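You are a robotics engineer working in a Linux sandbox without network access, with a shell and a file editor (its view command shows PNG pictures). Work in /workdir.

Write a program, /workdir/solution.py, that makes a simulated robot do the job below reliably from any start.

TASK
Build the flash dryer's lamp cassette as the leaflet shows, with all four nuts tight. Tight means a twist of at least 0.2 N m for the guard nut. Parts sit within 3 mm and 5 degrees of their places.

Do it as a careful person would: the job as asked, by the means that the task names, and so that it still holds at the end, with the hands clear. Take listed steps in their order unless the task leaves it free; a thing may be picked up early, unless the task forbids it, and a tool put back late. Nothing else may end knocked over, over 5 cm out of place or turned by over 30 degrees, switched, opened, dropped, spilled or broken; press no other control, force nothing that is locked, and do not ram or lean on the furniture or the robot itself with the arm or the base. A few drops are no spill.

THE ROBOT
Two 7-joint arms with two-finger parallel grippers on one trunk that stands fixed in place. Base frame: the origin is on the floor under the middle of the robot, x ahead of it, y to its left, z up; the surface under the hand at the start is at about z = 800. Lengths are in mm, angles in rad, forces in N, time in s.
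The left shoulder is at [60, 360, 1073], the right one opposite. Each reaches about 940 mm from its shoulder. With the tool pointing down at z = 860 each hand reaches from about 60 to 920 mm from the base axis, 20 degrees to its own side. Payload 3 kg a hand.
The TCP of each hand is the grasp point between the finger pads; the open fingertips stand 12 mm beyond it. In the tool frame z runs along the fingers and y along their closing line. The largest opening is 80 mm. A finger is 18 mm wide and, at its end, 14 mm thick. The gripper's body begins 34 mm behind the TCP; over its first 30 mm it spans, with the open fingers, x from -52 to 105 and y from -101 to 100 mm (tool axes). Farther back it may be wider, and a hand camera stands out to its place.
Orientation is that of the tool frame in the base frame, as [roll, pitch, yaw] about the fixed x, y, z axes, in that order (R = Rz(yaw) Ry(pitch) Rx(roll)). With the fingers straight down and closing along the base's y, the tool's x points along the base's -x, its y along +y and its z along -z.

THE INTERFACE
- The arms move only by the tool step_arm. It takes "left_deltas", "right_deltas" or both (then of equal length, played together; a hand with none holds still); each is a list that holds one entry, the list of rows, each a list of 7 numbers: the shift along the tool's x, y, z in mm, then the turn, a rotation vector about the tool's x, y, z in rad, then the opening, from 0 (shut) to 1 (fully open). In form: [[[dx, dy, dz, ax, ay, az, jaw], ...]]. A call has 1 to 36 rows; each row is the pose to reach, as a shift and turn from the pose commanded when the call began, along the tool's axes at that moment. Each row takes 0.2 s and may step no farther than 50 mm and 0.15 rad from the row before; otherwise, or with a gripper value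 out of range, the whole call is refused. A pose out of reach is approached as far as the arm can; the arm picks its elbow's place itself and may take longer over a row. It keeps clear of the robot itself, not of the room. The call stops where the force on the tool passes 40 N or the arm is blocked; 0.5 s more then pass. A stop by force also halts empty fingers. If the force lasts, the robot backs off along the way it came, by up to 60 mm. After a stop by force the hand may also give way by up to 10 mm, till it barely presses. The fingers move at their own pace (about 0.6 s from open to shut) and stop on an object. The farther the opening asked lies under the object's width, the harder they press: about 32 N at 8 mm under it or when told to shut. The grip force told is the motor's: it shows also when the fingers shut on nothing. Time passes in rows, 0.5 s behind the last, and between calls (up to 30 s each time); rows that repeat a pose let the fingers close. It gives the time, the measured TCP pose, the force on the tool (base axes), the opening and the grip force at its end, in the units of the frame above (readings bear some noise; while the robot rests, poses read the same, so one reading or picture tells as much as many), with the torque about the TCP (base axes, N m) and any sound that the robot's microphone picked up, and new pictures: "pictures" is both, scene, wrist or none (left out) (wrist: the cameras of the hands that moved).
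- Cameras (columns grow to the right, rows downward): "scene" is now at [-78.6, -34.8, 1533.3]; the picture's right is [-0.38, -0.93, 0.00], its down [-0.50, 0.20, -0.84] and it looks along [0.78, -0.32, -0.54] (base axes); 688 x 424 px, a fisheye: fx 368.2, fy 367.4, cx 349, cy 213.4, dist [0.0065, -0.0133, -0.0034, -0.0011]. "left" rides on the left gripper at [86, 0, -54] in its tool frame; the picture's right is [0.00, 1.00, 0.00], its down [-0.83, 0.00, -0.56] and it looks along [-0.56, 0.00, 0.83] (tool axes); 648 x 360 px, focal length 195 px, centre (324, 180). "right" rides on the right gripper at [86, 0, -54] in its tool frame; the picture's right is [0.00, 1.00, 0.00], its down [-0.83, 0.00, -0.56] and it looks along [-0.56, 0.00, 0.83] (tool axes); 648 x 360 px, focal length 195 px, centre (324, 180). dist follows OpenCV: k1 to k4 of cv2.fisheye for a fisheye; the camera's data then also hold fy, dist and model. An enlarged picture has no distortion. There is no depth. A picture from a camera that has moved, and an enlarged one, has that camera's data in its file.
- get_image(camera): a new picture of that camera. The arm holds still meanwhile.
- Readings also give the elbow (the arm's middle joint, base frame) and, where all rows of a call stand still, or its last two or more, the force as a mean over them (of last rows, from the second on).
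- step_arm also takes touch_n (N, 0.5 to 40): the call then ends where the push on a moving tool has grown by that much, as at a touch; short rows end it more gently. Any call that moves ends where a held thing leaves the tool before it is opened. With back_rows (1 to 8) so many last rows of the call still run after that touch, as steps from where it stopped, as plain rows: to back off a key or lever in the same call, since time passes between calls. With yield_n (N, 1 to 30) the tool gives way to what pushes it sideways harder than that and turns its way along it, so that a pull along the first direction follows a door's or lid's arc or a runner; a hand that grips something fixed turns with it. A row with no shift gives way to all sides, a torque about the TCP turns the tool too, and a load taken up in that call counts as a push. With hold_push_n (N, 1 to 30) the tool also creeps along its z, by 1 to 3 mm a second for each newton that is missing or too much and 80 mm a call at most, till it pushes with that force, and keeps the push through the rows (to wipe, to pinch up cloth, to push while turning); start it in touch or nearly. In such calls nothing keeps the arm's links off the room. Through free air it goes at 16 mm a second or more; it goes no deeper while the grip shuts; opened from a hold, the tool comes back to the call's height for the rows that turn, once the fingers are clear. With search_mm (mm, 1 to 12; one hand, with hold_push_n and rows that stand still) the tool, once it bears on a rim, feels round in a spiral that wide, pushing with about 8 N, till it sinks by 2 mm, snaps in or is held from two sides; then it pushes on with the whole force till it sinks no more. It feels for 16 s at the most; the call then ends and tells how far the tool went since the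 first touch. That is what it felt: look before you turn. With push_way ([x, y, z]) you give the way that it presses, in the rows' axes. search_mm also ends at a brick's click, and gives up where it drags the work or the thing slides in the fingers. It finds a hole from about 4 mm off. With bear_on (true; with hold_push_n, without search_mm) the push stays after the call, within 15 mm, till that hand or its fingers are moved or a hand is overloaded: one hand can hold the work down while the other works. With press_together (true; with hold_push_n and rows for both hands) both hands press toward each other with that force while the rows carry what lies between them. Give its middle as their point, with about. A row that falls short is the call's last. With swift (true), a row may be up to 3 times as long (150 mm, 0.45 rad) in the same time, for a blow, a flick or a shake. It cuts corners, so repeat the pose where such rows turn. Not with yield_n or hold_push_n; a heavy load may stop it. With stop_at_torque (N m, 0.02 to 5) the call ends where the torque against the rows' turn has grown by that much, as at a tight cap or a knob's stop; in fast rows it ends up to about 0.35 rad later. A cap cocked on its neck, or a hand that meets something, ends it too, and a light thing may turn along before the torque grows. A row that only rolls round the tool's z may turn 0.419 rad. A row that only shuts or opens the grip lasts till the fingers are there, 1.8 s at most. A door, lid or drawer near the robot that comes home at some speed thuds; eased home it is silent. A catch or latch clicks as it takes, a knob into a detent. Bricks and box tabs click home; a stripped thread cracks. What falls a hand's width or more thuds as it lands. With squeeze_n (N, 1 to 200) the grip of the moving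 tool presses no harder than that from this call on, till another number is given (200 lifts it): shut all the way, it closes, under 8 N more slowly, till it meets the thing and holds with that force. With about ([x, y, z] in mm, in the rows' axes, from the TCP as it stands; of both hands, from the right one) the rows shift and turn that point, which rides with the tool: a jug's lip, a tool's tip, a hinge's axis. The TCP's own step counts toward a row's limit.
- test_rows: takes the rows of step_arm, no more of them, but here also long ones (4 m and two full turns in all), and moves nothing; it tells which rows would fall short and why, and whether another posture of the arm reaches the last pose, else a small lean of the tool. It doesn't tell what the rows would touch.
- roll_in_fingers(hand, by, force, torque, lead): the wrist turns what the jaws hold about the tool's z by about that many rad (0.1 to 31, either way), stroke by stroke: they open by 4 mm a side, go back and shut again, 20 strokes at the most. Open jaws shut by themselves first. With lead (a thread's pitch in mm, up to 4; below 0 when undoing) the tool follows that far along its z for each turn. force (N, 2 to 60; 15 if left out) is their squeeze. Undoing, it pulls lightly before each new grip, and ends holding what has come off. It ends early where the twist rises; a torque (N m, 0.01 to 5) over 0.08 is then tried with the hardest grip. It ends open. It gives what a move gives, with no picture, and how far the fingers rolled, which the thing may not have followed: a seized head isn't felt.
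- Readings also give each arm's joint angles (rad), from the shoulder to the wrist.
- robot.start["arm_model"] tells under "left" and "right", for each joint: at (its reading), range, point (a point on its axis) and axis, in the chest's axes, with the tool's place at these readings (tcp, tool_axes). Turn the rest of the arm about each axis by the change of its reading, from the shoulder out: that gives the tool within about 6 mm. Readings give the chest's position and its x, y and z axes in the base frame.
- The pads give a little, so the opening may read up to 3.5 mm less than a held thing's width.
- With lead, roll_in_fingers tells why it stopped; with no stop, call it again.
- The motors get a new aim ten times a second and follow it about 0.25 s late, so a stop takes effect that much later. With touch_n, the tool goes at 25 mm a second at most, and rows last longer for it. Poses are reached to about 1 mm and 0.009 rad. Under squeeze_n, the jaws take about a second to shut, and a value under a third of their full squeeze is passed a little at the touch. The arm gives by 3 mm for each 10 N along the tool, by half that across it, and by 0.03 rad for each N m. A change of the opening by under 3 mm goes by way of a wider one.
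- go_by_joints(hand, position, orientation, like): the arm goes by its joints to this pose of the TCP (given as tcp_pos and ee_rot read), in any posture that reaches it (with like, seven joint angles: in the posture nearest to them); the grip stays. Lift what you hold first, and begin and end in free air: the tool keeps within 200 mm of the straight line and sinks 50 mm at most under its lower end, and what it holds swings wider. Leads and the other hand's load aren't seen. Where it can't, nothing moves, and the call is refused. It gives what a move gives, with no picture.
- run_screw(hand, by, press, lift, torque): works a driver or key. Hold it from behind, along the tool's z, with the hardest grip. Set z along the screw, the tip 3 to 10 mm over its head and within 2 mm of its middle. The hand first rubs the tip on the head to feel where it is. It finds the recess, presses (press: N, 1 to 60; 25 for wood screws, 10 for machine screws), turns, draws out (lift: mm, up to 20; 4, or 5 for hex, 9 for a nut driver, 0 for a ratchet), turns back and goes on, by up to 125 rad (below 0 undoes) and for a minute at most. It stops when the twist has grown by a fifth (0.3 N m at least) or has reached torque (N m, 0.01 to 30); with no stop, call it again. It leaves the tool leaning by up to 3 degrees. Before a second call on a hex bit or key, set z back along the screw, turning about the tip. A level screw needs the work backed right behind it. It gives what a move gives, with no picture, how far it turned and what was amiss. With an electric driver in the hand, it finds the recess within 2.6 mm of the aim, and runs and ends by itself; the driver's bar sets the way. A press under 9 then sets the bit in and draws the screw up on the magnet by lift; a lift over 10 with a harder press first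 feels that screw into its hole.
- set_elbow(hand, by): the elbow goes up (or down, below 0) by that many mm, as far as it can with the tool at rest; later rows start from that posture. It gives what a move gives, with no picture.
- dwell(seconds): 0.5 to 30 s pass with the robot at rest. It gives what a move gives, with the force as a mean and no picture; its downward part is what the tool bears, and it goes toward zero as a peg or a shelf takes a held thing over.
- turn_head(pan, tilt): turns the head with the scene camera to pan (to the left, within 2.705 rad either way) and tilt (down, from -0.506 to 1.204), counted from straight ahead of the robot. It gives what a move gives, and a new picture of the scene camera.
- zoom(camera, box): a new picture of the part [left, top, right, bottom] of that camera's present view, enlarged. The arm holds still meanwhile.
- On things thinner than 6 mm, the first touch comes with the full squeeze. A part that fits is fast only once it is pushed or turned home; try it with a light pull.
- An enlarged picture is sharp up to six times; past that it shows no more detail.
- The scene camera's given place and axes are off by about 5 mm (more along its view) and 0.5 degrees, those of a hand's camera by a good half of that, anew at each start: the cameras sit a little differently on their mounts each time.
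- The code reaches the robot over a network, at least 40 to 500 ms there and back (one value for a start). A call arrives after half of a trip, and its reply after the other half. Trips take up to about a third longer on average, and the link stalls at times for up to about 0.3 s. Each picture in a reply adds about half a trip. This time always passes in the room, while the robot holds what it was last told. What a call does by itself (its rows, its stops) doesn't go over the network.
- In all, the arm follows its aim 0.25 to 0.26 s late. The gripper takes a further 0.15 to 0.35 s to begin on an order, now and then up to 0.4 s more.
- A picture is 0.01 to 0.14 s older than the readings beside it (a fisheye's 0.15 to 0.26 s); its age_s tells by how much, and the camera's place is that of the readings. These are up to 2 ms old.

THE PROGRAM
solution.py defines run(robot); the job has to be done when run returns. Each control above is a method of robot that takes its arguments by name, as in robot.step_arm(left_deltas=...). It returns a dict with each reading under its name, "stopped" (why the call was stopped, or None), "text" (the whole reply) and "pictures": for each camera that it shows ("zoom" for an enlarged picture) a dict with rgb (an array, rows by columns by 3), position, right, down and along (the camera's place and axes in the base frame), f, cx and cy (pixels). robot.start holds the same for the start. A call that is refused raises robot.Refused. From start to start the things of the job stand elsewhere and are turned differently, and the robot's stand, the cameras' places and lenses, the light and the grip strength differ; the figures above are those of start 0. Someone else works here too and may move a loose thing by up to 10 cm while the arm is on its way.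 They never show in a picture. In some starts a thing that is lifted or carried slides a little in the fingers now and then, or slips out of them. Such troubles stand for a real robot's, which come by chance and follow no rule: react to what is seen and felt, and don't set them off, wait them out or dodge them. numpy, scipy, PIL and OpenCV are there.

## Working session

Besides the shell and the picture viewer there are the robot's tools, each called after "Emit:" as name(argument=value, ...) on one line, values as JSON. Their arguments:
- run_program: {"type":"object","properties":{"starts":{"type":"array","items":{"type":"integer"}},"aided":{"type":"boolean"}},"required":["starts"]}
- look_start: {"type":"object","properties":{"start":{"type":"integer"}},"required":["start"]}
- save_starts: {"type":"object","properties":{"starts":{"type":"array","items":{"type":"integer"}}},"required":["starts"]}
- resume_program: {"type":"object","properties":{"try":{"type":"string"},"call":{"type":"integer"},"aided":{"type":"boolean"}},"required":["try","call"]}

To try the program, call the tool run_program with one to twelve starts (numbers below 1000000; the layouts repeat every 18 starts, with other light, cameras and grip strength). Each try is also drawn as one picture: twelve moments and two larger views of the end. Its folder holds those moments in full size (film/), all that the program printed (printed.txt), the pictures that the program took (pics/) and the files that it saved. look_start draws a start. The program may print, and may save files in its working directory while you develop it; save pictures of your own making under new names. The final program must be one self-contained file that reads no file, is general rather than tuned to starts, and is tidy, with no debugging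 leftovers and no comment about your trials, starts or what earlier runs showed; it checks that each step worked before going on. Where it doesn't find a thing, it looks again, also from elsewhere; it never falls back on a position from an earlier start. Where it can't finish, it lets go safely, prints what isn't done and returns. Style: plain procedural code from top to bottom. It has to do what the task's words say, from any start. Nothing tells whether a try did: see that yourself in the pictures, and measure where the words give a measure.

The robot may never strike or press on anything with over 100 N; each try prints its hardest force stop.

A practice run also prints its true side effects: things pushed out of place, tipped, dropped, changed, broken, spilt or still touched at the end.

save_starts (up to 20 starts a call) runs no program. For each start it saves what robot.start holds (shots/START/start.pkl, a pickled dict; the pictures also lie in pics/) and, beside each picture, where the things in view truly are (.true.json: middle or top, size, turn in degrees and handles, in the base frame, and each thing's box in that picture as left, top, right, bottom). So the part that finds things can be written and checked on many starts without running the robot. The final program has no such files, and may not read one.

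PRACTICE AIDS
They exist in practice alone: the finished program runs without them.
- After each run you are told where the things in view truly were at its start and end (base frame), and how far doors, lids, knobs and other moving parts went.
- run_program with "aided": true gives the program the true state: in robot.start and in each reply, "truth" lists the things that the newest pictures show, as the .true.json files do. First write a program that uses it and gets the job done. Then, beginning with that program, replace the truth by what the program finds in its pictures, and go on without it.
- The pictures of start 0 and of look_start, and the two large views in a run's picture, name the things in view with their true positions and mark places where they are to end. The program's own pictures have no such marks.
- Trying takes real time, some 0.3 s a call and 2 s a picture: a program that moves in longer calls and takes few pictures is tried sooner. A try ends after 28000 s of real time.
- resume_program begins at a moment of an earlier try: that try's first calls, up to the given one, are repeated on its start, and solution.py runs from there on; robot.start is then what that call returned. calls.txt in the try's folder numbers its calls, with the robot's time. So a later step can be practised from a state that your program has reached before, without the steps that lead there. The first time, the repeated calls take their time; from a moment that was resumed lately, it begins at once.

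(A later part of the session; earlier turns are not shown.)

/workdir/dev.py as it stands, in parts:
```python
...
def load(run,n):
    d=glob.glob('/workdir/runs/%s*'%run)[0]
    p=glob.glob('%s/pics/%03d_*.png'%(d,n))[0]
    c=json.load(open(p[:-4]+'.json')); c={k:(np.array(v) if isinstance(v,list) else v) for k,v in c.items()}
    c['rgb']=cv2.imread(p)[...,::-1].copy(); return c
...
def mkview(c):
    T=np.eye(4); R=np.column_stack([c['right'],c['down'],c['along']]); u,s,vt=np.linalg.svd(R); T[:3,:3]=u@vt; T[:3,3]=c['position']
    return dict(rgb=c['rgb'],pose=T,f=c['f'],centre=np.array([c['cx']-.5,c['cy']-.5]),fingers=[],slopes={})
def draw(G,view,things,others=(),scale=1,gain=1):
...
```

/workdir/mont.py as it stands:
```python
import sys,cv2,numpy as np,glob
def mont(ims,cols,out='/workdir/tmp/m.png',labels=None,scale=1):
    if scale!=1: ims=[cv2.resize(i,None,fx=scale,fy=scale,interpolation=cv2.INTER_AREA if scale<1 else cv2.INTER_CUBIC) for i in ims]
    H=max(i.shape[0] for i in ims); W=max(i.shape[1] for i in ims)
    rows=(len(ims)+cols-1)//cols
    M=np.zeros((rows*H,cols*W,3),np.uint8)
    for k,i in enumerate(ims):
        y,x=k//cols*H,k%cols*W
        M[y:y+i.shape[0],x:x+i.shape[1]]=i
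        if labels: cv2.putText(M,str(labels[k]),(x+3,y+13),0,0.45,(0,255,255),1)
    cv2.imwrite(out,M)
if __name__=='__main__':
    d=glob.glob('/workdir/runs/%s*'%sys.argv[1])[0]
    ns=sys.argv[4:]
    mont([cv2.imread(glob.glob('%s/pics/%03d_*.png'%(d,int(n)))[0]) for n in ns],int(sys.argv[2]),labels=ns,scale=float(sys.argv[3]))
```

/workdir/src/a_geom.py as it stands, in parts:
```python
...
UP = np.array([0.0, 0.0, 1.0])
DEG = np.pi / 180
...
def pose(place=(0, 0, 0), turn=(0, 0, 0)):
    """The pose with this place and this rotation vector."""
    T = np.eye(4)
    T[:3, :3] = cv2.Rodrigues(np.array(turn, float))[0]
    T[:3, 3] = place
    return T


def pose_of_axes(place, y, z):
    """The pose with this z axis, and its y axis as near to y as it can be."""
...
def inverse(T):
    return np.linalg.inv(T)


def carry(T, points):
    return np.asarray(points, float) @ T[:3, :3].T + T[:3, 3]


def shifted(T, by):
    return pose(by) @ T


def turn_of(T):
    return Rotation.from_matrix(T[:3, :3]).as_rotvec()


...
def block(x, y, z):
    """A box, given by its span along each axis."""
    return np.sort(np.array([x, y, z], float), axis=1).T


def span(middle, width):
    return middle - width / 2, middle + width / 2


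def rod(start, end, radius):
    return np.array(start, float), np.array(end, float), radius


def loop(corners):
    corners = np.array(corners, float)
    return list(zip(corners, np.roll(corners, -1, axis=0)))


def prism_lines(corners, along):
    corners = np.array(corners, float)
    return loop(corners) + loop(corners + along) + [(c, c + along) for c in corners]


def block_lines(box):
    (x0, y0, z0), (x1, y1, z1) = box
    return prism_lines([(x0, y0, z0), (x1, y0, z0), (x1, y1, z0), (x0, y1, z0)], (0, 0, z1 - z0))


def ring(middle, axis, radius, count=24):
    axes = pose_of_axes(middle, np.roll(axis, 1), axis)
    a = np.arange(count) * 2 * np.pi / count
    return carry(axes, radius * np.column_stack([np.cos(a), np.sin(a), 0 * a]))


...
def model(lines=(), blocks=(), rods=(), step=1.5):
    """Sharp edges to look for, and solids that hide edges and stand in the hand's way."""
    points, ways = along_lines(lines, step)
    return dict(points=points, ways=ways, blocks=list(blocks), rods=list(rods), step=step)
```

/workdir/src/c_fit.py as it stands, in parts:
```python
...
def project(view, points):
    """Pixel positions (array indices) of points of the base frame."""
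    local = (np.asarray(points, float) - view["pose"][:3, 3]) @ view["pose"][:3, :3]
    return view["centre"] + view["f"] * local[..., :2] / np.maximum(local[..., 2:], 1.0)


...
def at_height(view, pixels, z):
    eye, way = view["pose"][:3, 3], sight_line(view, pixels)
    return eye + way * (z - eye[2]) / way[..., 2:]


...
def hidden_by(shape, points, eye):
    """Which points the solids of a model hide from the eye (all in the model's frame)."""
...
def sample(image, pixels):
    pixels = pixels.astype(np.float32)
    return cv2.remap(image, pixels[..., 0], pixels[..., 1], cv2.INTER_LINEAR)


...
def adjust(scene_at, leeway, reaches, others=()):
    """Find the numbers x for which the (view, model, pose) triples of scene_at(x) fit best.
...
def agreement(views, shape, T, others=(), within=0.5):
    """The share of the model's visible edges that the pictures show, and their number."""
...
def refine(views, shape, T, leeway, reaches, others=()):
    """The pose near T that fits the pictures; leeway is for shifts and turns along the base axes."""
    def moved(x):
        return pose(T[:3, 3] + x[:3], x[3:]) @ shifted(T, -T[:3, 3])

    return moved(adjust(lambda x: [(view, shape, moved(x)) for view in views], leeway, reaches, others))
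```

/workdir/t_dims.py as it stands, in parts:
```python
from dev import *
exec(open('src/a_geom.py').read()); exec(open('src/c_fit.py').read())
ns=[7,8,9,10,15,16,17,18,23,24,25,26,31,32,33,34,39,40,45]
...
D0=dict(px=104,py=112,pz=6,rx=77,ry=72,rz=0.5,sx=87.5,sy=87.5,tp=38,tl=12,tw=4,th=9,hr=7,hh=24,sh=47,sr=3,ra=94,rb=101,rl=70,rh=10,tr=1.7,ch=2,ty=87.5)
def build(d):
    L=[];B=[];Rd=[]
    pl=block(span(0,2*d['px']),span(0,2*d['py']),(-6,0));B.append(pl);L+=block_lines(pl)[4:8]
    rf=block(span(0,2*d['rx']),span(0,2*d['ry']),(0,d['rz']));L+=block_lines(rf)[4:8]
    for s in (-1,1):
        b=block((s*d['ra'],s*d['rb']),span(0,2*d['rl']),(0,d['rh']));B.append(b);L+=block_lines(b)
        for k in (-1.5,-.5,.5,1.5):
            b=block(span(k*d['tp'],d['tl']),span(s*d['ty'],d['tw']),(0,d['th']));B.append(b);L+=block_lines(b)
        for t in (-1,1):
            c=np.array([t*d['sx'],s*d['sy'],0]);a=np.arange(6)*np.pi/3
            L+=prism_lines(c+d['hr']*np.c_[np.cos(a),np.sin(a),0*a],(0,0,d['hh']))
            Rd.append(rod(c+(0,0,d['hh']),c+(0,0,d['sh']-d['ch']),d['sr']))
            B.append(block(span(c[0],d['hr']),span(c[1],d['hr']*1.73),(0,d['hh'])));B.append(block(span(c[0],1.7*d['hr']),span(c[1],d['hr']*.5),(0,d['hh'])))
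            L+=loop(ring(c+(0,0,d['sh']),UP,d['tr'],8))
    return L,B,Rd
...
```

Emit:
run_program(starts=[2,4,5,13], aided=true)

```text
start 2: the program ran to its end; ended at 50 s after 33 calls; force stops 0; side effects: none; picture: runs/006_start2/film.png
truly, at the start (base frame, mm): lamp saddle middle [689.0, 246.0, 824.0], turned -67.0 degrees; lamp saddle middle [637.0, 223.0, 824.0], turned -45.0 degrees; lamp saddle middle [616.0, 329.0, 812.0], turned -112.0 degrees; lamp saddle middle [678.0, 161.0, 824.0], turned 115.0 degrees; lamp saddle middle [876.0, 9.0, 824.0], turned 129.0 degrees; lamp saddle middle [585.0, 21.0, 824.0], turned -15.0 degrees; lamp saddle middle [583.0, -21.0, 824.0], turned -167.0 degrees; quartz lamp middle [766.0, 180.0, 829.0], turned -90.0 degrees; quartz lamp middle [810.0, 304.0, 818.0], turned -177.0 degrees; quartz lamp middle [842.0, 180.0, 829.0], turned -90.0 degrees; quartz lamp middle [880.0, 180.0, 829.0], turned -90.0 degrees; keeper bar middle [597.0, 180.0, 825.0], turned -90.0 degrees; keeper bar middle [597.0, -340.0, 825.0], turned -90.0 degrees; lamp guard middle [860.0, -416.0, 822.0], turned -95.0 degrees; guard nut middle [585.0, -128.0, 820.0], turned 20.0 degrees; guard nut middle [543.0, -238.0, 812.0], turned 90.0 degrees
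truly, at the end (base frame, mm): lamp saddle middle [689.0, 246.0, 824.0], turned -67.0 degrees; lamp saddle middle [637.0, 223.0, 824.0], turned -45.0 degrees; lamp saddle middle [855.0, 50.0, 824.0], turned 5.0 degrees; lamp saddle middle [616.0, 329.0, 812.0], turned -112.0 degrees; lamp saddle middle [678.0, 161.0, 824.0], turned 115.0 degrees; lamp saddle middle [876.0, 9.0, 824.0], turned 129.0 degrees; lamp saddle middle [585.0, 21.0, 824.0], turned -15.0 degrees; lamp saddle middle [583.0, -21.0, 824.0], turned -167.0 degrees; quartz lamp middle [766.0, 180.0, 829.0], turned -90.0 degrees; quartz lamp middle [810.0, 304.0, 818.0], turned -177.0 degrees; quartz lamp middle [842.0, 180.0, 829.0], turned -90.0 degrees; quartz lamp middle [880.0, 180.0, 829.0], turned -90.0 degrees; keeper bar middle [597.0, 180.0, 825.0], turned -90.0 degrees; keeper bar middle [597.0, -340.0, 825.0], turned -90.0 degrees; lamp guard middle [860.0, -416.0, 822.0], turned -95.0 degrees; guard nut middle [585.0, -128.0, 820.0], turned 20.0 degrees
left (-10, 20, 150) it found no way there; nothing moved

start 4: the program ran to its end; ended at 33 s after 27 calls; force stops 0; side effects: none; picture: runs/006_start4/film.png
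truly, at the start (base frame, mm): lamp saddle middle [602.0, -35.0, 824.0], turned -177.0 degrees; lamp saddle middle [905.0, 91.0, 812.0], turned -59.0 degrees; lamp saddle middle [871.0, 171.0, 812.0], turned 150.0 degrees; lamp saddle middle [627.0, 103.0, 824.0], turned 40.0 degrees; lamp saddle middle [502.0, 191.0, 818.0], turned 123.0 degrees; lamp saddle middle [536.0, -179.0, 824.0], turned 179.0 degrees; lamp saddle middle [705.0, 78.0, 824.0], turned -123.0 degrees; lamp saddle middle [670.0, 34.0, 824.0], turned -155.0 degrees; quartz lamp middle [652.0, 236.0, 807.0], turned 3.0 degrees; quartz lamp middle [754.0, 80.0, 829.0], turned -90.0 degrees; quartz lamp middle [792.0, 80.0, 829.0], turned -90.0 degrees; quartz lamp middle [867.0, -98.0, 806.0], turned 91.0 degrees; keeper bar middle [547.0, 80.0, 825.0], turned -90.0 degrees; keeper bar middle [547.0, -440.0, 825.0], turned -90.0 degrees; lamp guard middle [745.0, -440.0, 822.0], turned -90.0 degrees; guard nut middle [583.0, -438.0, 820.0], turned -1.0 degrees
truly, at the end (base frame, mm): lamp saddle middle [602.0, -35.0, 824.0], turned -177.0 degrees; lamp saddle middle [905.0, 91.0, 812.0], turned -59.0 degrees; lamp saddle middle [871.0, 171.0, 812.0], turned 150.0 degrees; lamp saddle middle [627.0, 103.0, 824.0], turned 40.0 degrees; lamp saddle middle [502.0, 191.0, 818.0], turned 123.0 degrees; lamp saddle middle [536.0, -179.0, 824.0], turned 179.0 degrees; lamp saddle middle [705.0, 78.0, 824.0], turned -123.0 degrees; lamp saddle middle [670.0, 34.0, 824.0], turned -155.0 degrees; quartz lamp middle [652.0, 236.0, 807.0], turned 3.0 degrees; quartz lamp middle [754.0, 80.0, 829.0], turned -90.0 degrees; quartz lamp middle [792.0, 80.0, 829.0], turned -90.0 degrees; quartz lamp middle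 [867.0, -98.0, 806.0], turned 91.0 degrees; keeper bar middle [547.0, 80.0, 825.0], turned -90.0 degrees; keeper bar middle [547.0, -440.0, 825.0], turned -90.0 degrees; lamp guard middle [745.0, -440.0, 822.0], turned -90.0 degrees; guard nut middle [583.0, -438.0, 820.0], turned -1.0 degrees
left (10, 20, 160) it found no way there; nothing moved
left (0, 20, 150) it found no way there; nothing moved
left (-10, 20, 150) it found no way there; nothing moved
left (-60, 20, 150) it found no way there; nothing moved

start 5: the program ran to its end; ended at 55 s after 33 calls; force stops 0; side effects: none; picture: runs/006_start5/film.png
truly, at the start (base frame, mm): lamp saddle middle [722.0, 283.0, 812.0], turned 39.0 degrees; lamp saddle middle [662.0, 248.0, 824.0], turned -11.0 degrees; lamp saddle middle [881.0, -83.0, 810.0], turned 160.0 degrees; lamp saddle middle [483.0, 242.0, 812.0], turned 115.0 degrees; lamp saddle middle [597.0, 53.0, 824.0], turned -174.0 degrees; lamp saddle middle [500.0, -2.0, 818.0], turned 122.0 degrees; lamp saddle middle [584.0, 287.0, 810.0], turned 121.0 degrees; lamp saddle middle [815.0, -144.0, 824.0], turned 13.0 degrees; quartz lamp middle [716.0, 130.0, 829.0], turned -90.0 degrees; quartz lamp middle [754.0, 130.0, 829.0], turned -90.0 degrees; quartz lamp middle [792.0, 130.0, 829.0], turned -90.0 degrees; quartz lamp middle [627.0, 235.0, 818.0], turned -87.0 degrees; keeper bar middle [547.0, 130.0, 825.0], turned -90.0 degrees; keeper bar middle [547.0, -390.0, 825.0], turned -90.0 degrees; lamp guard middle [745.0, -390.0, 822.0], turned -90.0 degrees; guard nut middle [872.0, -234.0, 812.0], turned 85.0 degrees
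truly, at the end (base frame, mm): lamp saddle middle [722.0, 283.0, 812.0], turned 39.0 degrees; lamp saddle middle [662.0, 248.0, 824.0], turned -11.0 degrees; lamp saddle middle [881.0, -83.0, 810.0], turned 160.0 degrees; lamp saddle middle [483.0, 242.0, 812.0], turned 115.0 degrees; lamp saddle middle [597.0, 53.0, 824.0], turned -174.0 degrees; lamp saddle middle [500.0, -2.0, 818.0], turned 122.0 degrees; lamp saddle middle [584.0, 287.0, 810.0], turned 121.0 degrees; lamp saddle middle [815.0, -144.0, 824.0], turned 13.0 degrees; quartz lamp middle [716.0, 130.0, 829.0], turned -90.0 degrees; quartz lamp middle [754.0, 130.0, 829.0], turned -90.0 degrees; quartz lamp middle [792.0, 130.0, 829.0], turned -90.0 degrees; quartz lamp middle [627.0, 235.0, 818.0], turned -87.0 degrees; keeper bar middle [547.0, 130.0, 825.0], turned -90.0 degrees; keeper bar middle [547.0, -390.0, 825.0], turned -90.0 degrees; lamp guard middle [745.0, -390.0, 822.0], turned -90.0 degrees; guard nut middle [872.0, -234.0, 812.0], turned 85.0 degrees
left (-10, 20, 150) it found no way there; nothing moved

start 13: the program ran to its end; ended at 71 s after 35 calls; force stops 0; side effects: none; picture: runs/006_start13/film.png
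truly, at the start (base frame, mm): lamp saddle middle [606.0, 137.0, 824.0], turned 9.0 degrees; lamp saddle middle [601.0, 392.0, 812.0], turned 26.0 degrees; lamp saddle middle [625.0, 414.0, 812.0], turned -49.0 degrees; lamp saddle middle [872.0, 258.0, 812.0], turned 131.0 degrees; lamp saddle middle [498.0, 293.0, 817.0], turned -71.0 degrees; lamp saddle middle [671.0, 333.0, 824.0], turned 135.0 degrees; lamp saddle middle [527.0, -121.0, 824.0], turned -91.0 degrees; lamp saddle middle [489.0, 75.0, 810.0], turned -155.0 degrees; quartz lamp middle [716.0, 230.0, 829.0], turned -90.0 degrees; quartz lamp middle [754.0, 230.0, 829.0], turned -90.0 degrees; quartz lamp middle [792.0, 230.0, 829.0], turned -90.0 degrees; quartz lamp middle [830.0, 230.0, 829.0], turned -90.0 degrees; keeper bar middle [547.0, 230.0, 825.0], turned -90.0 degrees; keeper bar middle [547.0, -290.0, 825.0], turned -90.0 degrees; lamp guard middle [745.0, -290.0, 822.0], turned -90.0 degrees; guard nut middle [686.0, -430.0, 812.0], turned 131.0 degrees
truly, at the end (base frame, mm): lamp saddle middle [606.0, 137.0, 824.0], turned 9.0 degrees; lamp saddle middle [601.0, 392.0, 812.0], turned 26.0 degrees; lamp saddle middle [625.0, 414.0, 812.0], turned -49.0 degrees; lamp saddle middle [872.0, 258.0, 812.0], turned 131.0 degrees; lamp saddle middle [498.0, 293.0, 817.0], turned -71.0 degrees; lamp saddle middle [671.0, 333.0, 824.0], turned 135.0 degrees; lamp saddle middle [527.0, -121.0, 824.0], turned -91.0 degrees; lamp saddle middle [489.0, 75.0, 810.0], turned -155.0 degrees; quartz lamp middle [716.0, 230.0, 829.0], turned -90.0 degrees; quartz lamp middle [754.0, 230.0, 829.0], turned -90.0 degrees; quartz lamp middle [792.0, 230.0, 829.0], turned -90.0 degrees; quartz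 lamp middle [830.0, 230.0, 829.0], turned -90.0 degrees; keeper bar middle [547.0, 230.0, 825.0], turned -90.0 degrees; keeper bar middle [547.0, -290.0, 825.0], turned -90.0 degrees; lamp guard middle [745.0, -290.0, 822.0], turned -90.0 degrees; guard nut middle [686.0, -430.0, 812.0], turned 131.0 degrees
```

```bash
cd /workdir; cat > t3.py <<'EOF'
from dev import *
exec(open('src/a_geom.py').read())
MOUNT=pose_of_axes([86.2,0,-54],[-.8273,0,-.5617],[-.5617,0,.8273])
for s in (2,5,13):
    L=pickle.load(open(f'runs/006_start{s}/log.pkl','rb'))
    for h in ('left','right'):
        o=[]
        for d,z in L[h]:
            T=pose(d[h+'_tcp_pos'],Rotation.from_euler('xyz',d[h+'_ee_rot']).as_rotvec())
            M=mkview(z)['pose']@inverse(MOUNT)
            o+=[M[:3,3]-T[:3,3],turn_of(M@inverse(T))/DEG,'|']
        print(s,h,*o)
ims=[]
for s,ks in ((5,(0,1,3)),(13,(0,4,5))):
    L=pickle.load(open(f'runs/006_start{s}/log.pkl','rb'))
    ims+=[L['scene'][k]['rgb'][60:620,:,::-1] for k in ks]
mont(ims,3,scale=.75)
EOF
python3 t3.py
```

```text
2 left [ 0.36 -0.27 -0.01] [ 0.09 -0.06  0.16] | [-0.02 -0.41 -0.05] [ 0.12 -0.06  0.16] | [ 0.45 -0.24 -0.37] [-0.02 -0.08  0.2 ] |
2 right [-0.22  1.14  0.29] [ 0.04 -0.08  0.24] | [-1.08  0.93 -0.01] [0.06 0.02 0.18] | [-0.7   0.63  0.  ] [0.   0.04 0.12] | [-0.33  1.16 -0.06] [-0.02 -0.11  0.15] |
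5 left [-0.09 -0.4  -0.05] [-0.08 -0.02  0.08] | [ 0.01 -0.26  0.03] [-0.02 -0.    0.02] | [ 0.08 -0.39 -0.15] [-0.08  0.04  0.08] |
5 right [-0.43  1.18  0.19] [-0.03 -0.09  0.09] | [-0.73  0.69 -0.14] [-0.05  0.06  0.03] | [ 0.1   0.75 -0.03] [-0.11  0.04  0.04] | [-0.37  0.95  0.19] [-0.06 -0.    0.  ] |
13 left [ 0.66  0.17 -0.4 ] [ 0.02 -0.07  0.02] | [ 0.49  0.09 -0.55] [ 0.07 -0.01  0.02] | [ 0.92  0.22 -0.22] [ 0.05 -0.01  0.04] | [ 0.7   0.07 -0.48] [ 0.07 -0.07 -0.04] |
13 right [-1.55  0.1   0.41] [-0.03 -0.06  0.06] | [-1.56  0.13 -0.05] [0.   0.01 0.02] | [-1.63 -0.11 -0.22] [ 0.04 -0.03  0.03] | [-1.24 -0.43  0.12] [-0.04 -0.02  0.09] |
```

View /workdir/tmp/m.png

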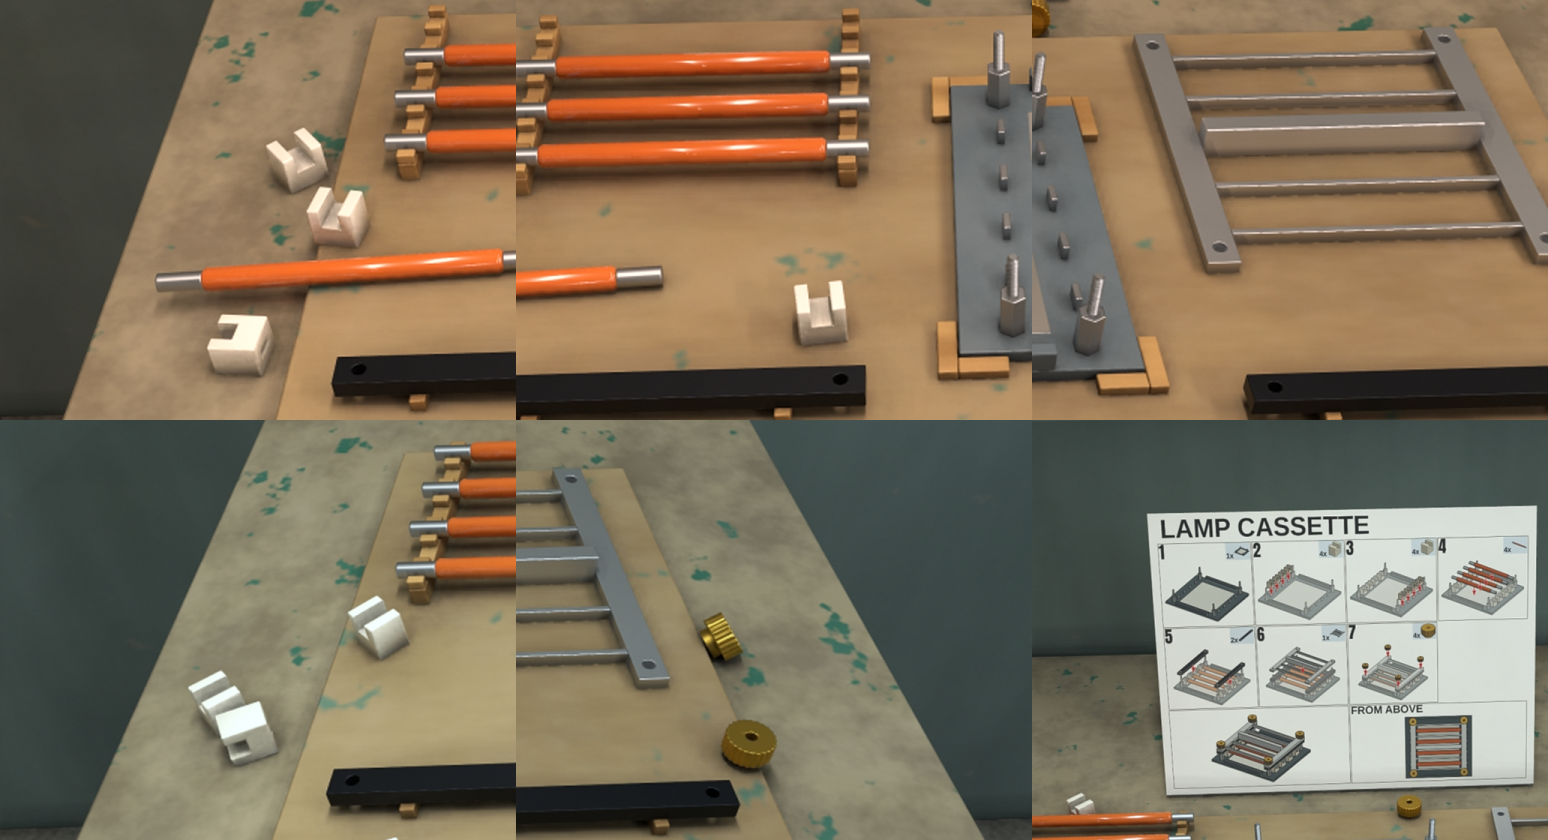

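```bash
cd /workdir
cat > t4.py <<'EOF'
from dev import *
exec(open('src/a_geom.py').read()); exec(open('src/c_fit.py').read())
src=open('t_dims.py').read(); exec(src[src.index('def build'):src.index('keys=')])
d={'px': 104, 'py': 114, 'rx': 78, 'ry': 72, 'rz': 0.0, 'sx': 88, 'sy': 88, 'tp': 38, 'tl': 11.81, 'tw': 3.34, 'th': 8.3, 'hr': 6.98, 'hh': 24.24, 'sh': 49.43, 'sr': 3.0, 'ra': 96, 'rb': 104, 'rl': 70, 'rh': 11.17, 'tr': 2.12, 'ch': 2.0, 'ty': 88}
CAS=model(*build(d),step=3)
ims=[];OUT={}
for s in (2,4,5,13):
    L=pickle.load(open(f'runs/006_start{s}/log.pkl','rb'));V=[mkview(z) for z in L['scene']];T=pose(L['C'])
    cams=lambda x:[dict(v,pose=v['pose']@pose(x[:3],x[3:6]),f=v['f']*(1+x[6])) for v in V]
    x=adjust(lambda x:[(v,CAS,T) for v in cams(x)[1:4]],[5,5,8,.01,.01,.01,.005],[20,15,10,7,5,3,2,1.5,1])
    V=cams(x);print(s,L['C'],x[:3],x[3:6]/DEG,x[6]*100,agreement(V[1:4],CAS,T));OUT[s]=(V,L['C'])
    if s in(4,13):
        X,Y=np.meshgrid(np.arange(330,-230,-.8),np.arange(560,-560,-.8),indexing='ij');P=np.dstack([X,Y,0*X-8])+L['C'];im=np.zeros(X.shape+(3,),np.uint8)
        for v in V[::-1]:
            uv=project(v,P);ok=((uv>0)&(uv<687)).all(-1);im[ok]=sample(v['rgb'],uv)[...,::-1][ok]
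        for k in range(-500,501,100): cv2.putText(im,str(k),(int((560-k)/.8),12),0,.4,(0,255,255));im[::6,int((560-k)/.8)]=(0,255,255)
        for k in range(-200,301,100): cv2.putText(im,str(k),(0,int((330-k)/.8)),0,.4,(0,255,255));im[int((330-k)/.8),::6]=(0,255,255)
        ims.append(im)
for V,_ in OUT.values():
    for v in V: v['slopes'].clear()
pickle.dump(OUT,open('tmp/sc.pkl','wb'))
mont(ims[:1],1); cv2.imwrite('tmp/m2.png',np.hstack([OUT[13][0][5]['rgb'][...,::-1],cv2.resize(OUT[13][0][4]['rgb'][290:550,200:380,::-1],(476,688),interpolation=cv2.INTER_CUBIC)]))
EOF
python3 t4.py
```

```text
2 [725. -80. 820.] [ 2.5  -0.53  6.23] [-0.16 -0.37  0.42] 0.31611778694724824 (np.float32(0.73317105), 1949)
4 [ 675. -180.  820.] [ 3.31 -1.88  0.58] [ 0.19 -0.01 -0.36] 0.24787419160632418 (np.float32(0.7428172), 1904)
5 [ 675. -130.  820.] [ 6.48 -1.79  6.55] [-0.1  -0.18 -0.4 ] 0.23992482532969356 (np.float32(0.7589574), 1910)
13 [675. -30. 820.] [2.42 0.1  0.08] [-0.1  -0.19 -0.19] 0.008234833961291863 (np.float32(0.7448092), 1869)
```

View /workdir/tmp/m.png

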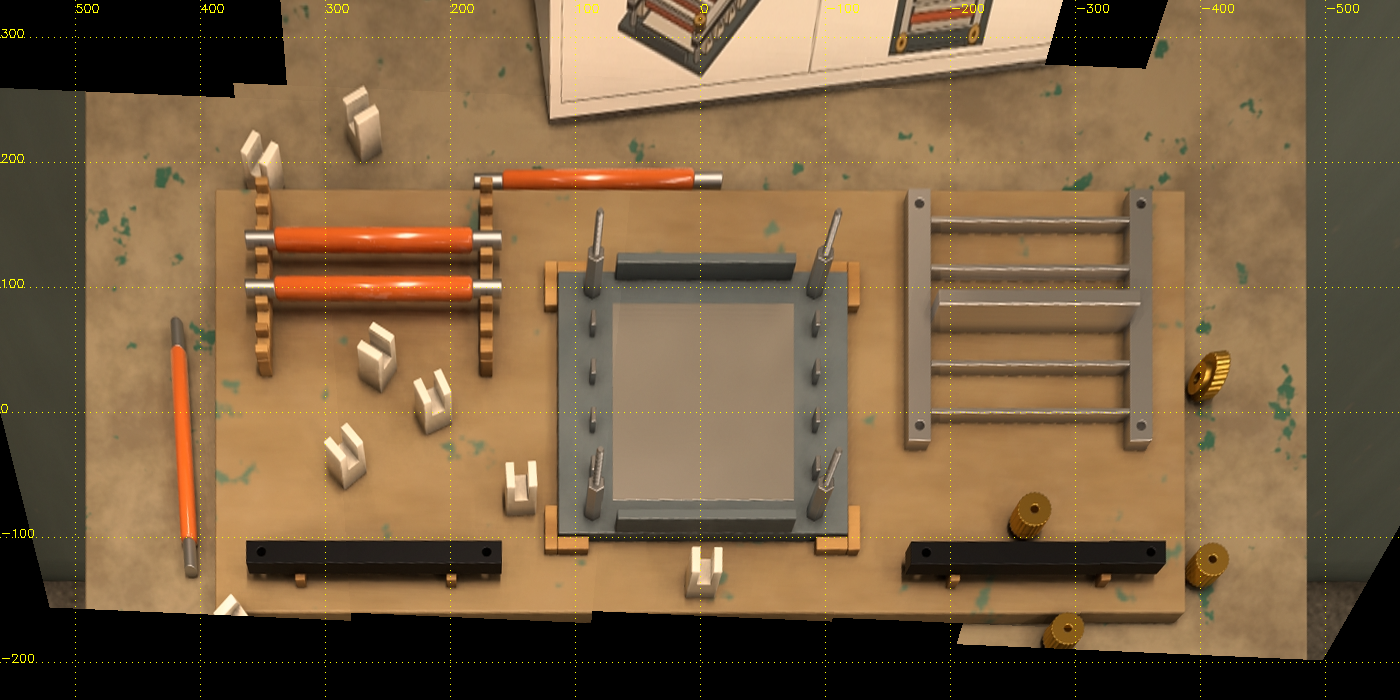

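View /workdir/tmp/m2.png

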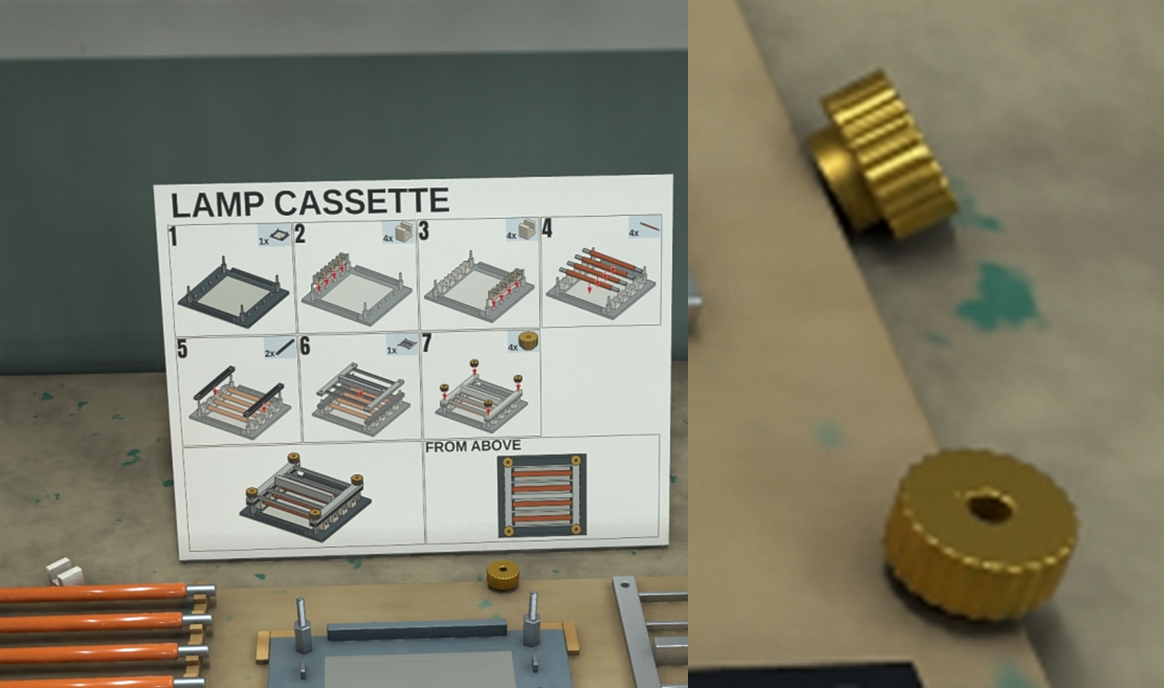

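```bash
cd /workdir; cat > src/b_models.py <<'EOF'


# The bench frame lies in the middle of the cassette's plate, on its top face.
BOARD_TOP, TABLE_TOP = -8.0, -20.0
PITCH, ROW = 38.0, 88.0
TAB_TOP, POST_TOP, STUD_TOP = 8.3, 24.2, 49.4
LANES = [k * PITCH for k in (1.5, 0.5, -0.5, -1.5)]
CORNERS = [(ROW, ROW), (-ROW, -ROW), (ROW, -ROW), (-ROW, ROW)]
BOARD = block((-161.3, 178), (-388, 388), (TABLE_TOP, BOARD_TOP))
TABLE = block((-206, 600), (-494, 494), (TABLE_TOP - 20, TABLE_TOP))


def cassette_model():
    plate = block((-104, 104), (-114, 114), (BOARD_TOP, 0))
    lines = block_lines(plate)[4:8] + block_lines(block((-78, 78), (-72, 72), (0, 0)))[:4]
    blocks, rods = [], []
    for side in (-1, 1):
        blocks.append(block((96 * side, 104 * side), (-70, 70), (0, 11.2)))
        blocks += [block(span(x, 11.8), span(ROW * side, 3.4), (0, TAB_TOP)) for x in LANES]
    lines += [line for box in blocks for line in block_lines(box)]
    for x, y in CORNERS:
        corners = [(x + 7 * np.cos(a), y + 7 * np.sin(a), 0) for a in np.arange(6) * np.pi / 3]
        lines += prism_lines(corners, (0, 0, POST_TOP)) + loop(ring((x, y, STUD_TOP), UP, 2.1, 6))
        rods.append(rod((x, y, POST_TOP), (x, y, STUD_TOP), 3))
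        blocks += [block(span(x, a), span(y, b), (0, POST_TOP)) for a, b in ((7, 12.1), (12, 3.5))]
    return model(lines, blocks + [plate], rods, step=2.5)


def jig_model():
    """The table and the board with its corner stops, lamp rack and rests for the bars."""
    blocks = [BOARD]
    for a, b in itertools.product((-1, 1), repeat=2):
        blocks.append(block((79 * a, 113.5 * a), (114.5 * b, 124 * b), (BOARD_TOP, -2)))
        blocks.append(block((104.5 * a, 113.5 * a), (88 * b, 114.5 * b), (BOARD_TOP, -2)))
        blocks.append(block(span(-128, 26), span(260 * a + 60 * b, 8), (BOARD_TOP, 0)))
    for y in (260 - ROW, 260 + ROW):
        blocks.append(block((29, 167), span(y, 10), (BOARD_TOP, 4)))
        blocks += [block(span(98 + x + d, 6), span(y, 10), (4, 10)) for x in LANES for d in (-8.7, 8.7)]
    return model([line for box in blocks for line in block_lines(box)[4:8]], blocks + [TABLE], step=3)


def saddle_model():
    """The groove runs along x; the slot for the tab lies across it, underneath."""
    profile = [(-12, -12), (12, -12), (12, 12), (5.4, 12), (5.4, 0.8), (-5.4, 0.8), (-5.4, 12), (-12, 12)]
    lines = prism_lines([(-10, y, z) for y, z in profile], (20, 0, 0))
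    lines += block_lines(block((-2.4, 2.4), (-6.7, 6.7), (-12, 0)))[:4]
    blocks = [block((-10, 10), y, (-12, top)) for y, top in (((-12, 12), 0.8), ((5.4, 12), 12), ((-12, -5.4), 12))]
    return model(lines, blocks)


def lamp_model():
    x = np.array([1.0, 0, 0])
    lines = [line for at in (-100, -76.3, 76.3, 100) for line in loop(ring(at * x, x, 5, 16))]
    return model(lines, rods=[rod(-76 * x, 76 * x, 6.5), rod(76 * x, 100 * x, 5), rod(-100 * x, -76 * x, 5)], step=2.5)


def bar_model():
    body = block((-100, 100), (-9, 9), (-5, 5))
    holes = [line for x in (-ROW, ROW) for z in (-5, 5) for line in loop(ring((x, 0, z), UP, 3.7, 16))]
    return model(block_lines(body) + holes, [body], step=2.5)


def guard_model():
    """The rails run along x, the wires and the handle along y."""
    blocks = [block((-100, 100), span(y, 18), (-10, -2)) for y in (-ROW, ROW)]
    blocks += [block(span(k * PITCH, 4), (-79, 79), (-6, -2)) for k in (-2, -1, 1, 2)]
    blocks.append(block((-6, 6), (-79, 79), (-10, 10)))
    holes = [line for x, y in CORNERS for line in loop(ring((x, y, -2), UP, 4, 16))]
    return model([line for box in blocks for line in block_lines(box)] + holes, blocks, step=4)


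def nut_model():
    """A knurled head above a narrower collar."""
    rims = ((8, 13, 40), (-3, 13, 40), (-8, 7, 20), (8, 3.2, 12), (-8, 3.2, 12))
    lines = [line for z, radius, count in rims for line in loop(ring(z * UP, UP, radius, count))]
    return model(lines, rods=[rod(-3 * UP, 8 * UP, 13), rod(-8 * UP, -3 * UP, 7)])


def leaflet_model():
    """The frame lies in the middle of the lower edge, with z up the sheet."""
    sheet = block((0, 4), (-210, 210), (0, 297))
    return model(loop([(0, -210, 0), (0, 210, 0), (0, 210, 297), (0, -210, 297)]), [sheet], step=6)


def finger_blocks(gap):
    steps = (((-7, 12), 0, 14.5, 18), ((-14, -7), 5, 20, 19), ((-36, -14), 5, 26, 21))
    return [block(span(0, width), (side * (gap / 2 + inner), side * (gap / 2 + outer)), z)
            for side in (-1, 1) for z, inner, outer, width in steps]


HAND_BLOCKS = [block((-22, 22), (-101, 101), (-60, -34)), block((-32, 32), (-104, 104), (-125, -60)),
               block((-53, -28), (-22, 22), (-90, -44)), block((66, 108), (-15, 15), (-85, -44)),
               block((30, 70), (-7, 7), (-100, -68))]
CASSETTE, JIG, LEAFLET = cassette_model(), jig_model(), leaflet_model()
SHAPES = dict(saddle=saddle_model(), lamp=lamp_model(), bar=bar_model(), guard=guard_model(), nut=nut_model())
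EOF
cat > t5.py <<'EOF'
from dev import *
for f in 'a_geom b_models c_fit'.split(): exec(open(f'src/{f}.py').read())
from scipy.optimize import least_squares
O=pickle.load(open('tmp/sc.pkl','rb'))
V,C=O[13]
px=np.array([(153,185),(673,174),(668,545),(180,560)])
def f(x):
    T=pose([x[0],x[1],803],(0,0,x[2]))@pose(turn=(0,x[3],0));w,h=x[4:]
    return (project(V[5],carry(T,[(0,w/2,h),(0,-w/2,h),(0,-w/2,0),(0,w/2,0)]))-px).ravel()
r=least_squares(f,[930,0,0,.4,420,297]);print(r.x,r.x[2:4]/DEG,r.fun)
x=pickle.load(open('tmp/X.pkl','rb'))
def cal(n,dz=4.25):
    v=mkview(load('004',n)); return dict(v,pose=shifted(v['pose']@pose(x[4:7],x[7:10]),(1.06,.54,dz)),f=v['f']*(1+x[10]),centre=v['centre']+x[11:13]*v['f']/194.8)
B=pose([675,-30,820]);G=globals()
ims=[draw(G,cal(9),[(JIG,B),(SHAPES['lamp'],pose([774,103,818.5]))],[(CASSETTE,B)]),draw(G,cal(57),[(JIG,B),(SHAPES['guard'],pose([745,-290,822]))]),draw(G,cal(65),[(JIG,B),(SHAPES['bar'],pose([547,-290,825],(0,0,np.pi/2)))],gain=1.3),draw(G,cal(52),[(SHAPES['guard'],pose([745,-290,822]))])]
T=refine([cal(69),cal(15),cal(31)],SHAPES['nut'],pose([517,-76,820]),[5,5,.1,.001,.001,.001],[4,3,2,1,.7]);print(T[:3,3])
ims.append(draw(G,cal(69),[(SHAPES['nut'],T),(JIG,B)]))
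ims.append(draw(G,cal(15),[(model(block_lines(TABLE),step=5),B),(JIG,B)]))
mont(ims,2)
EOF
python3 t5.py
```

```text
[907.63 -42.07   0.01   0.51 419.34 299.95] [ 0.32 29.35] [ 0.13 -0.02  0.09  0.01 -0.1  -0.15 -0.14  0.15]
[516.94 -75.97 819.96]
```

View /workdir/tmp/m.png

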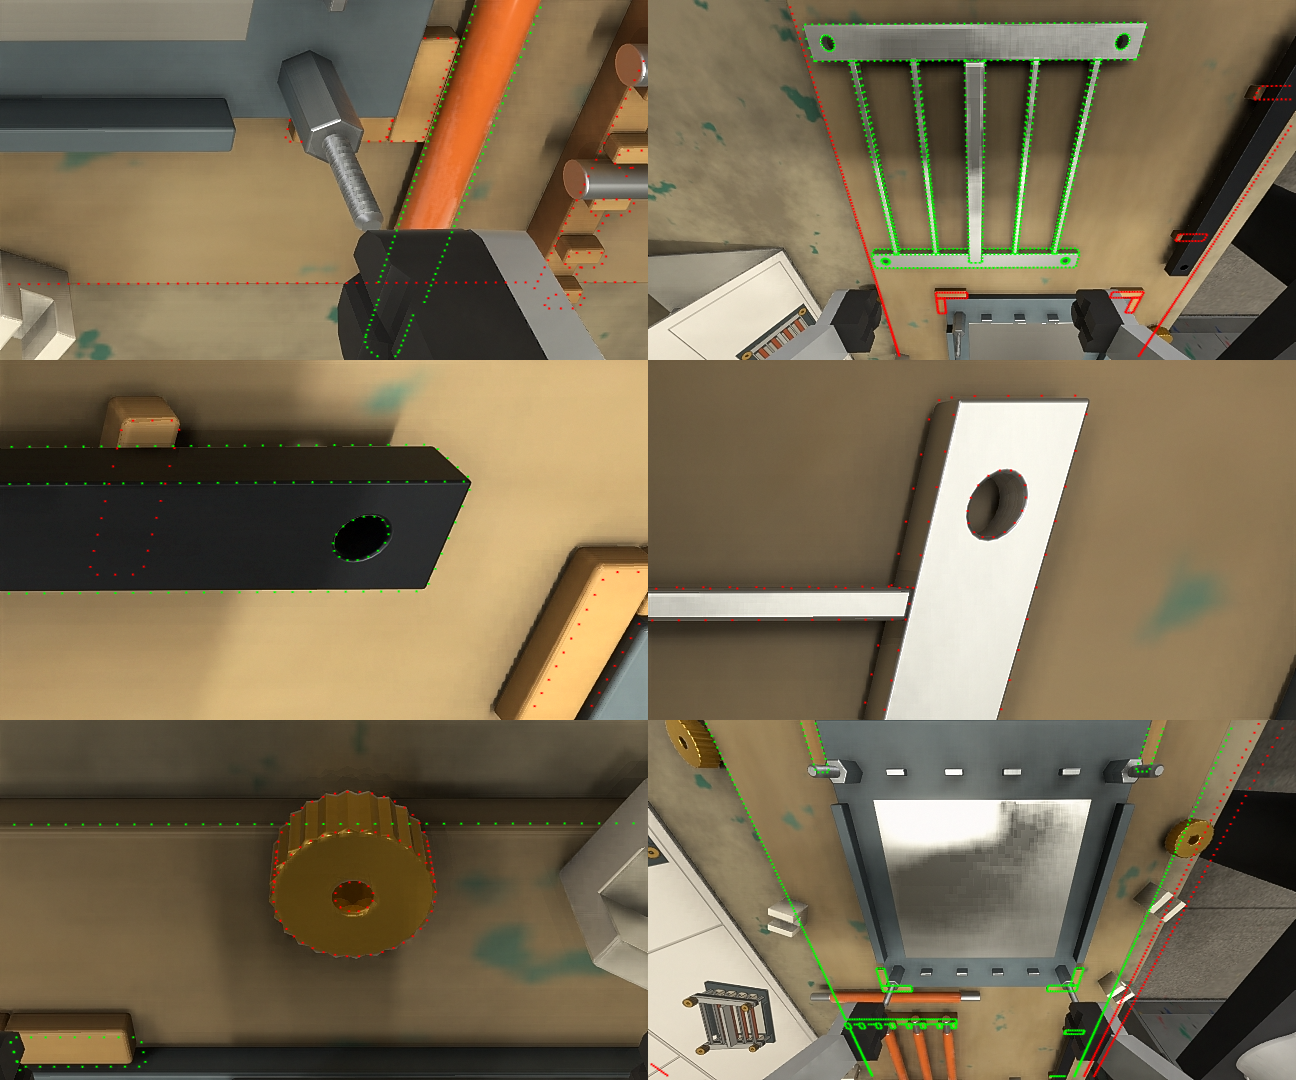

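```bash
cd /workdir; cat > t6.py <<'EOF'
from dev import *
for f in 'a_geom b_models c_fit'.split(): exec(open(f'src/{f}.py').read())
O=pickle.load(open('tmp/sc.pkl','rb'))
def feat(rgb):
    l=np.log(rgb.astype(np.float32)+6); return np.stack([l[...,1],l[...,0]-l[...,1],l[...,2]-l[...,1]],-1)
ims=[]
for s,(V,C) in O.items():
    L=pickle.load(open(f'runs/006_start{s}/log.pkl','rb'))
    X,Y=np.meshgrid(np.arange(330,-230,-1.5),np.arange(520,-520,-1.5),indexing='ij');P=np.dstack([X,Y,0*X-8])+L['C'];im=np.zeros(X.shape+(3,),np.uint8)
    for v in V[::-1]:
        uv=project(v,P);ok=((uv>0)&(uv<687)).all(-1);im[ok]=sample(v['rgb'],uv)[ok]
    F=feat(im);board=(abs(Y)<385)&(abs(Y)>125)&(X>-155)&(X<175);ref=np.median(F[board],0);F-=ref
    q=lambda a:np.percentile(a,[5,50,95],axis=0).T.ravel()
    print('start',s,ref);print(' table',q(F[(abs(Y)>440)&(abs(Y)<480)&(X<240)&(X>-150)]));print(' plate',q(F[(abs(Y)>98)&(abs(Y)<112)&(abs(X)<80)]));print(' refl ',q(F[(abs(Y)<60)&(abs(X)<60)]));print(' leaf ',q(F[(abs(Y)<60)&(X>290)]))
    acc={}
    for t in L['truth']:
        k=t['name'].split()[-1]
        if t['tilt']>12: continue
        T=pose(t['centre'],(0,0,(t['yaw']+90*(k=='guard'))*DEG));v=min(V[:5],key=lambda v:abs(project(v,T[:3,3])-344).max())
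        uv=np.dstack(np.meshgrid(np.arange(0,688,3),np.arange(0,688,3))).reshape(-1,2);Q=at_height(v,uv,780)
        m=hidden_by(SHAPES[k],carry(inverse(T),Q),carry(inverse(T),v['pose'][:3,3]));acc.setdefault(k,[]).append(feat(v['rgb'][uv[m,1],uv[m,0]])-ref)
    for k in acc: print(' %-5s'%k[:5],q(np.vstack(acc[k])))
    if s in (2,13): ims+=[im[...,::-1],np.clip(128+F*(150,300,200),0,255).astype(np.uint8)[...,[2,0,1]]]
mont(ims,2)
EOF
python3 t6.py
```

```text
start 2 [ 4.96  0.17 -0.34]
 table [-0.16  0.01  0.14 -0.11 -0.06 -0.05  0.08  0.1   0.12]
 plate [-0.13 -0.07  0.02 -0.26 -0.25 -0.23  0.32  0.34  0.35]
 refl  [ 0.05  0.07  0.11 -0.14 -0.13 -0.12  0.23  0.24  0.24]
 leaf  [-0.59  0.17  0.46 -0.14 -0.12  0.47 -0.09  0.24  0.26]
 saddl [-0.49  0.11  0.6  -0.17 -0.1  -0.01  0.04  0.18  0.33]
 lamp  [-0.92 -0.25  0.26 -0.16  0.51  0.59 -0.57 -0.39  0.3 ]
 bar   [-1.83 -1.41 -1.18 -0.2  -0.14  0.01  0.01  0.34  0.39]
 guard [-0.52 -0.18  0.15 -0.17 -0.13 -0.03  0.08  0.25  0.3 ]
 nut   [-1.12 -0.41 -0.13  0.07  0.11  0.24 -1.17 -0.65 -0.44]
start 4 [ 4.86  0.28 -0.44]
 table [-0.12  0.03  0.14 -0.09 -0.06 -0.05  0.07  0.09  0.11]
 plate [-0.14 -0.06  0.   -0.26 -0.24 -0.17  0.31  0.33  0.35]
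 refl  [ 0.06  0.08  0.13 -0.14 -0.13 -0.12  0.23  0.24  0.25]
 leaf  [-0.77 -0.11  0.52 -0.19 -0.12  0.23  0.02  0.24  0.29]
 saddl [-0.54  0.1   0.66 -0.23 -0.08  0.02 -0.01  0.16  0.27]
 lamp  [-0.99 -0.24  0.38 -0.16  0.52  0.66 -0.7  -0.41  0.3 ]
 bar   [-1.77 -1.39 -1.12 -0.19 -0.14  0.05 -0.04  0.32  0.37]
 guard [-0.53 -0.09  0.23 -0.17 -0.13 -0.    0.04  0.26  0.3 ]
 nut   [-1.06 -0.38 -0.18  0.06  0.11  0.27 -1.26 -0.68 -0.44]
start 5 [ 4.86  0.23 -0.34]
 table [-0.11  0.05  0.16 -0.12 -0.06 -0.05  0.07  0.09  0.11]
 plate [-0.15 -0.06  0.02 -0.27 -0.25 -0.18  0.31  0.33  0.35]
 refl  [ 0.1   0.14  0.16 -0.13 -0.13 -0.12  0.22  0.23  0.24]
 leaf  [-0.54  0.27  0.53 -0.15 -0.12  0.42 -0.06  0.24  0.26]
 saddl [-0.45  0.2   0.68 -0.21 -0.09  0.03  0.06  0.18  0.24]
 lamp  [-0.93 -0.22  0.36 -0.16  0.52  0.63 -0.57 -0.39  0.28]
 bar   [-1.77 -1.33 -1.1  -0.2  -0.14  0.02  0.01  0.31  0.37]
 guard [-0.5  -0.03  0.27 -0.17 -0.14 -0.02  0.06  0.25  0.28]
start 13 [ 4.9   0.09 -0.28]
 table [-0.1   0.04  0.14 -0.12 -0.06 -0.05  0.07  0.09  0.11]
 plate [-0.08 -0.02  0.07 -0.26 -0.25 -0.24  0.32  0.33  0.34]
 refl  [ 0.12  0.14  0.17 -0.13 -0.13 -0.12  0.23  0.24  0.25]
 leaf  [-0.42  0.53  0.53 -0.15 -0.12 -0.11  0.23  0.24  0.26]
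 saddl [-0.4   0.18  0.67 -0.14 -0.1   0.47 -0.27  0.19  0.27]
 lamp  [-0.99 -0.24  0.39 -0.15  0.53  0.7  -0.64 -0.4   0.29]
 bar   [-1.81 -1.37 -1.14 -0.22 -0.17 -0.    0.02  0.33  0.39]
 guard [-0.54 -0.1   0.23 -0.17 -0.13 -0.02  0.06  0.26  0.29]
```

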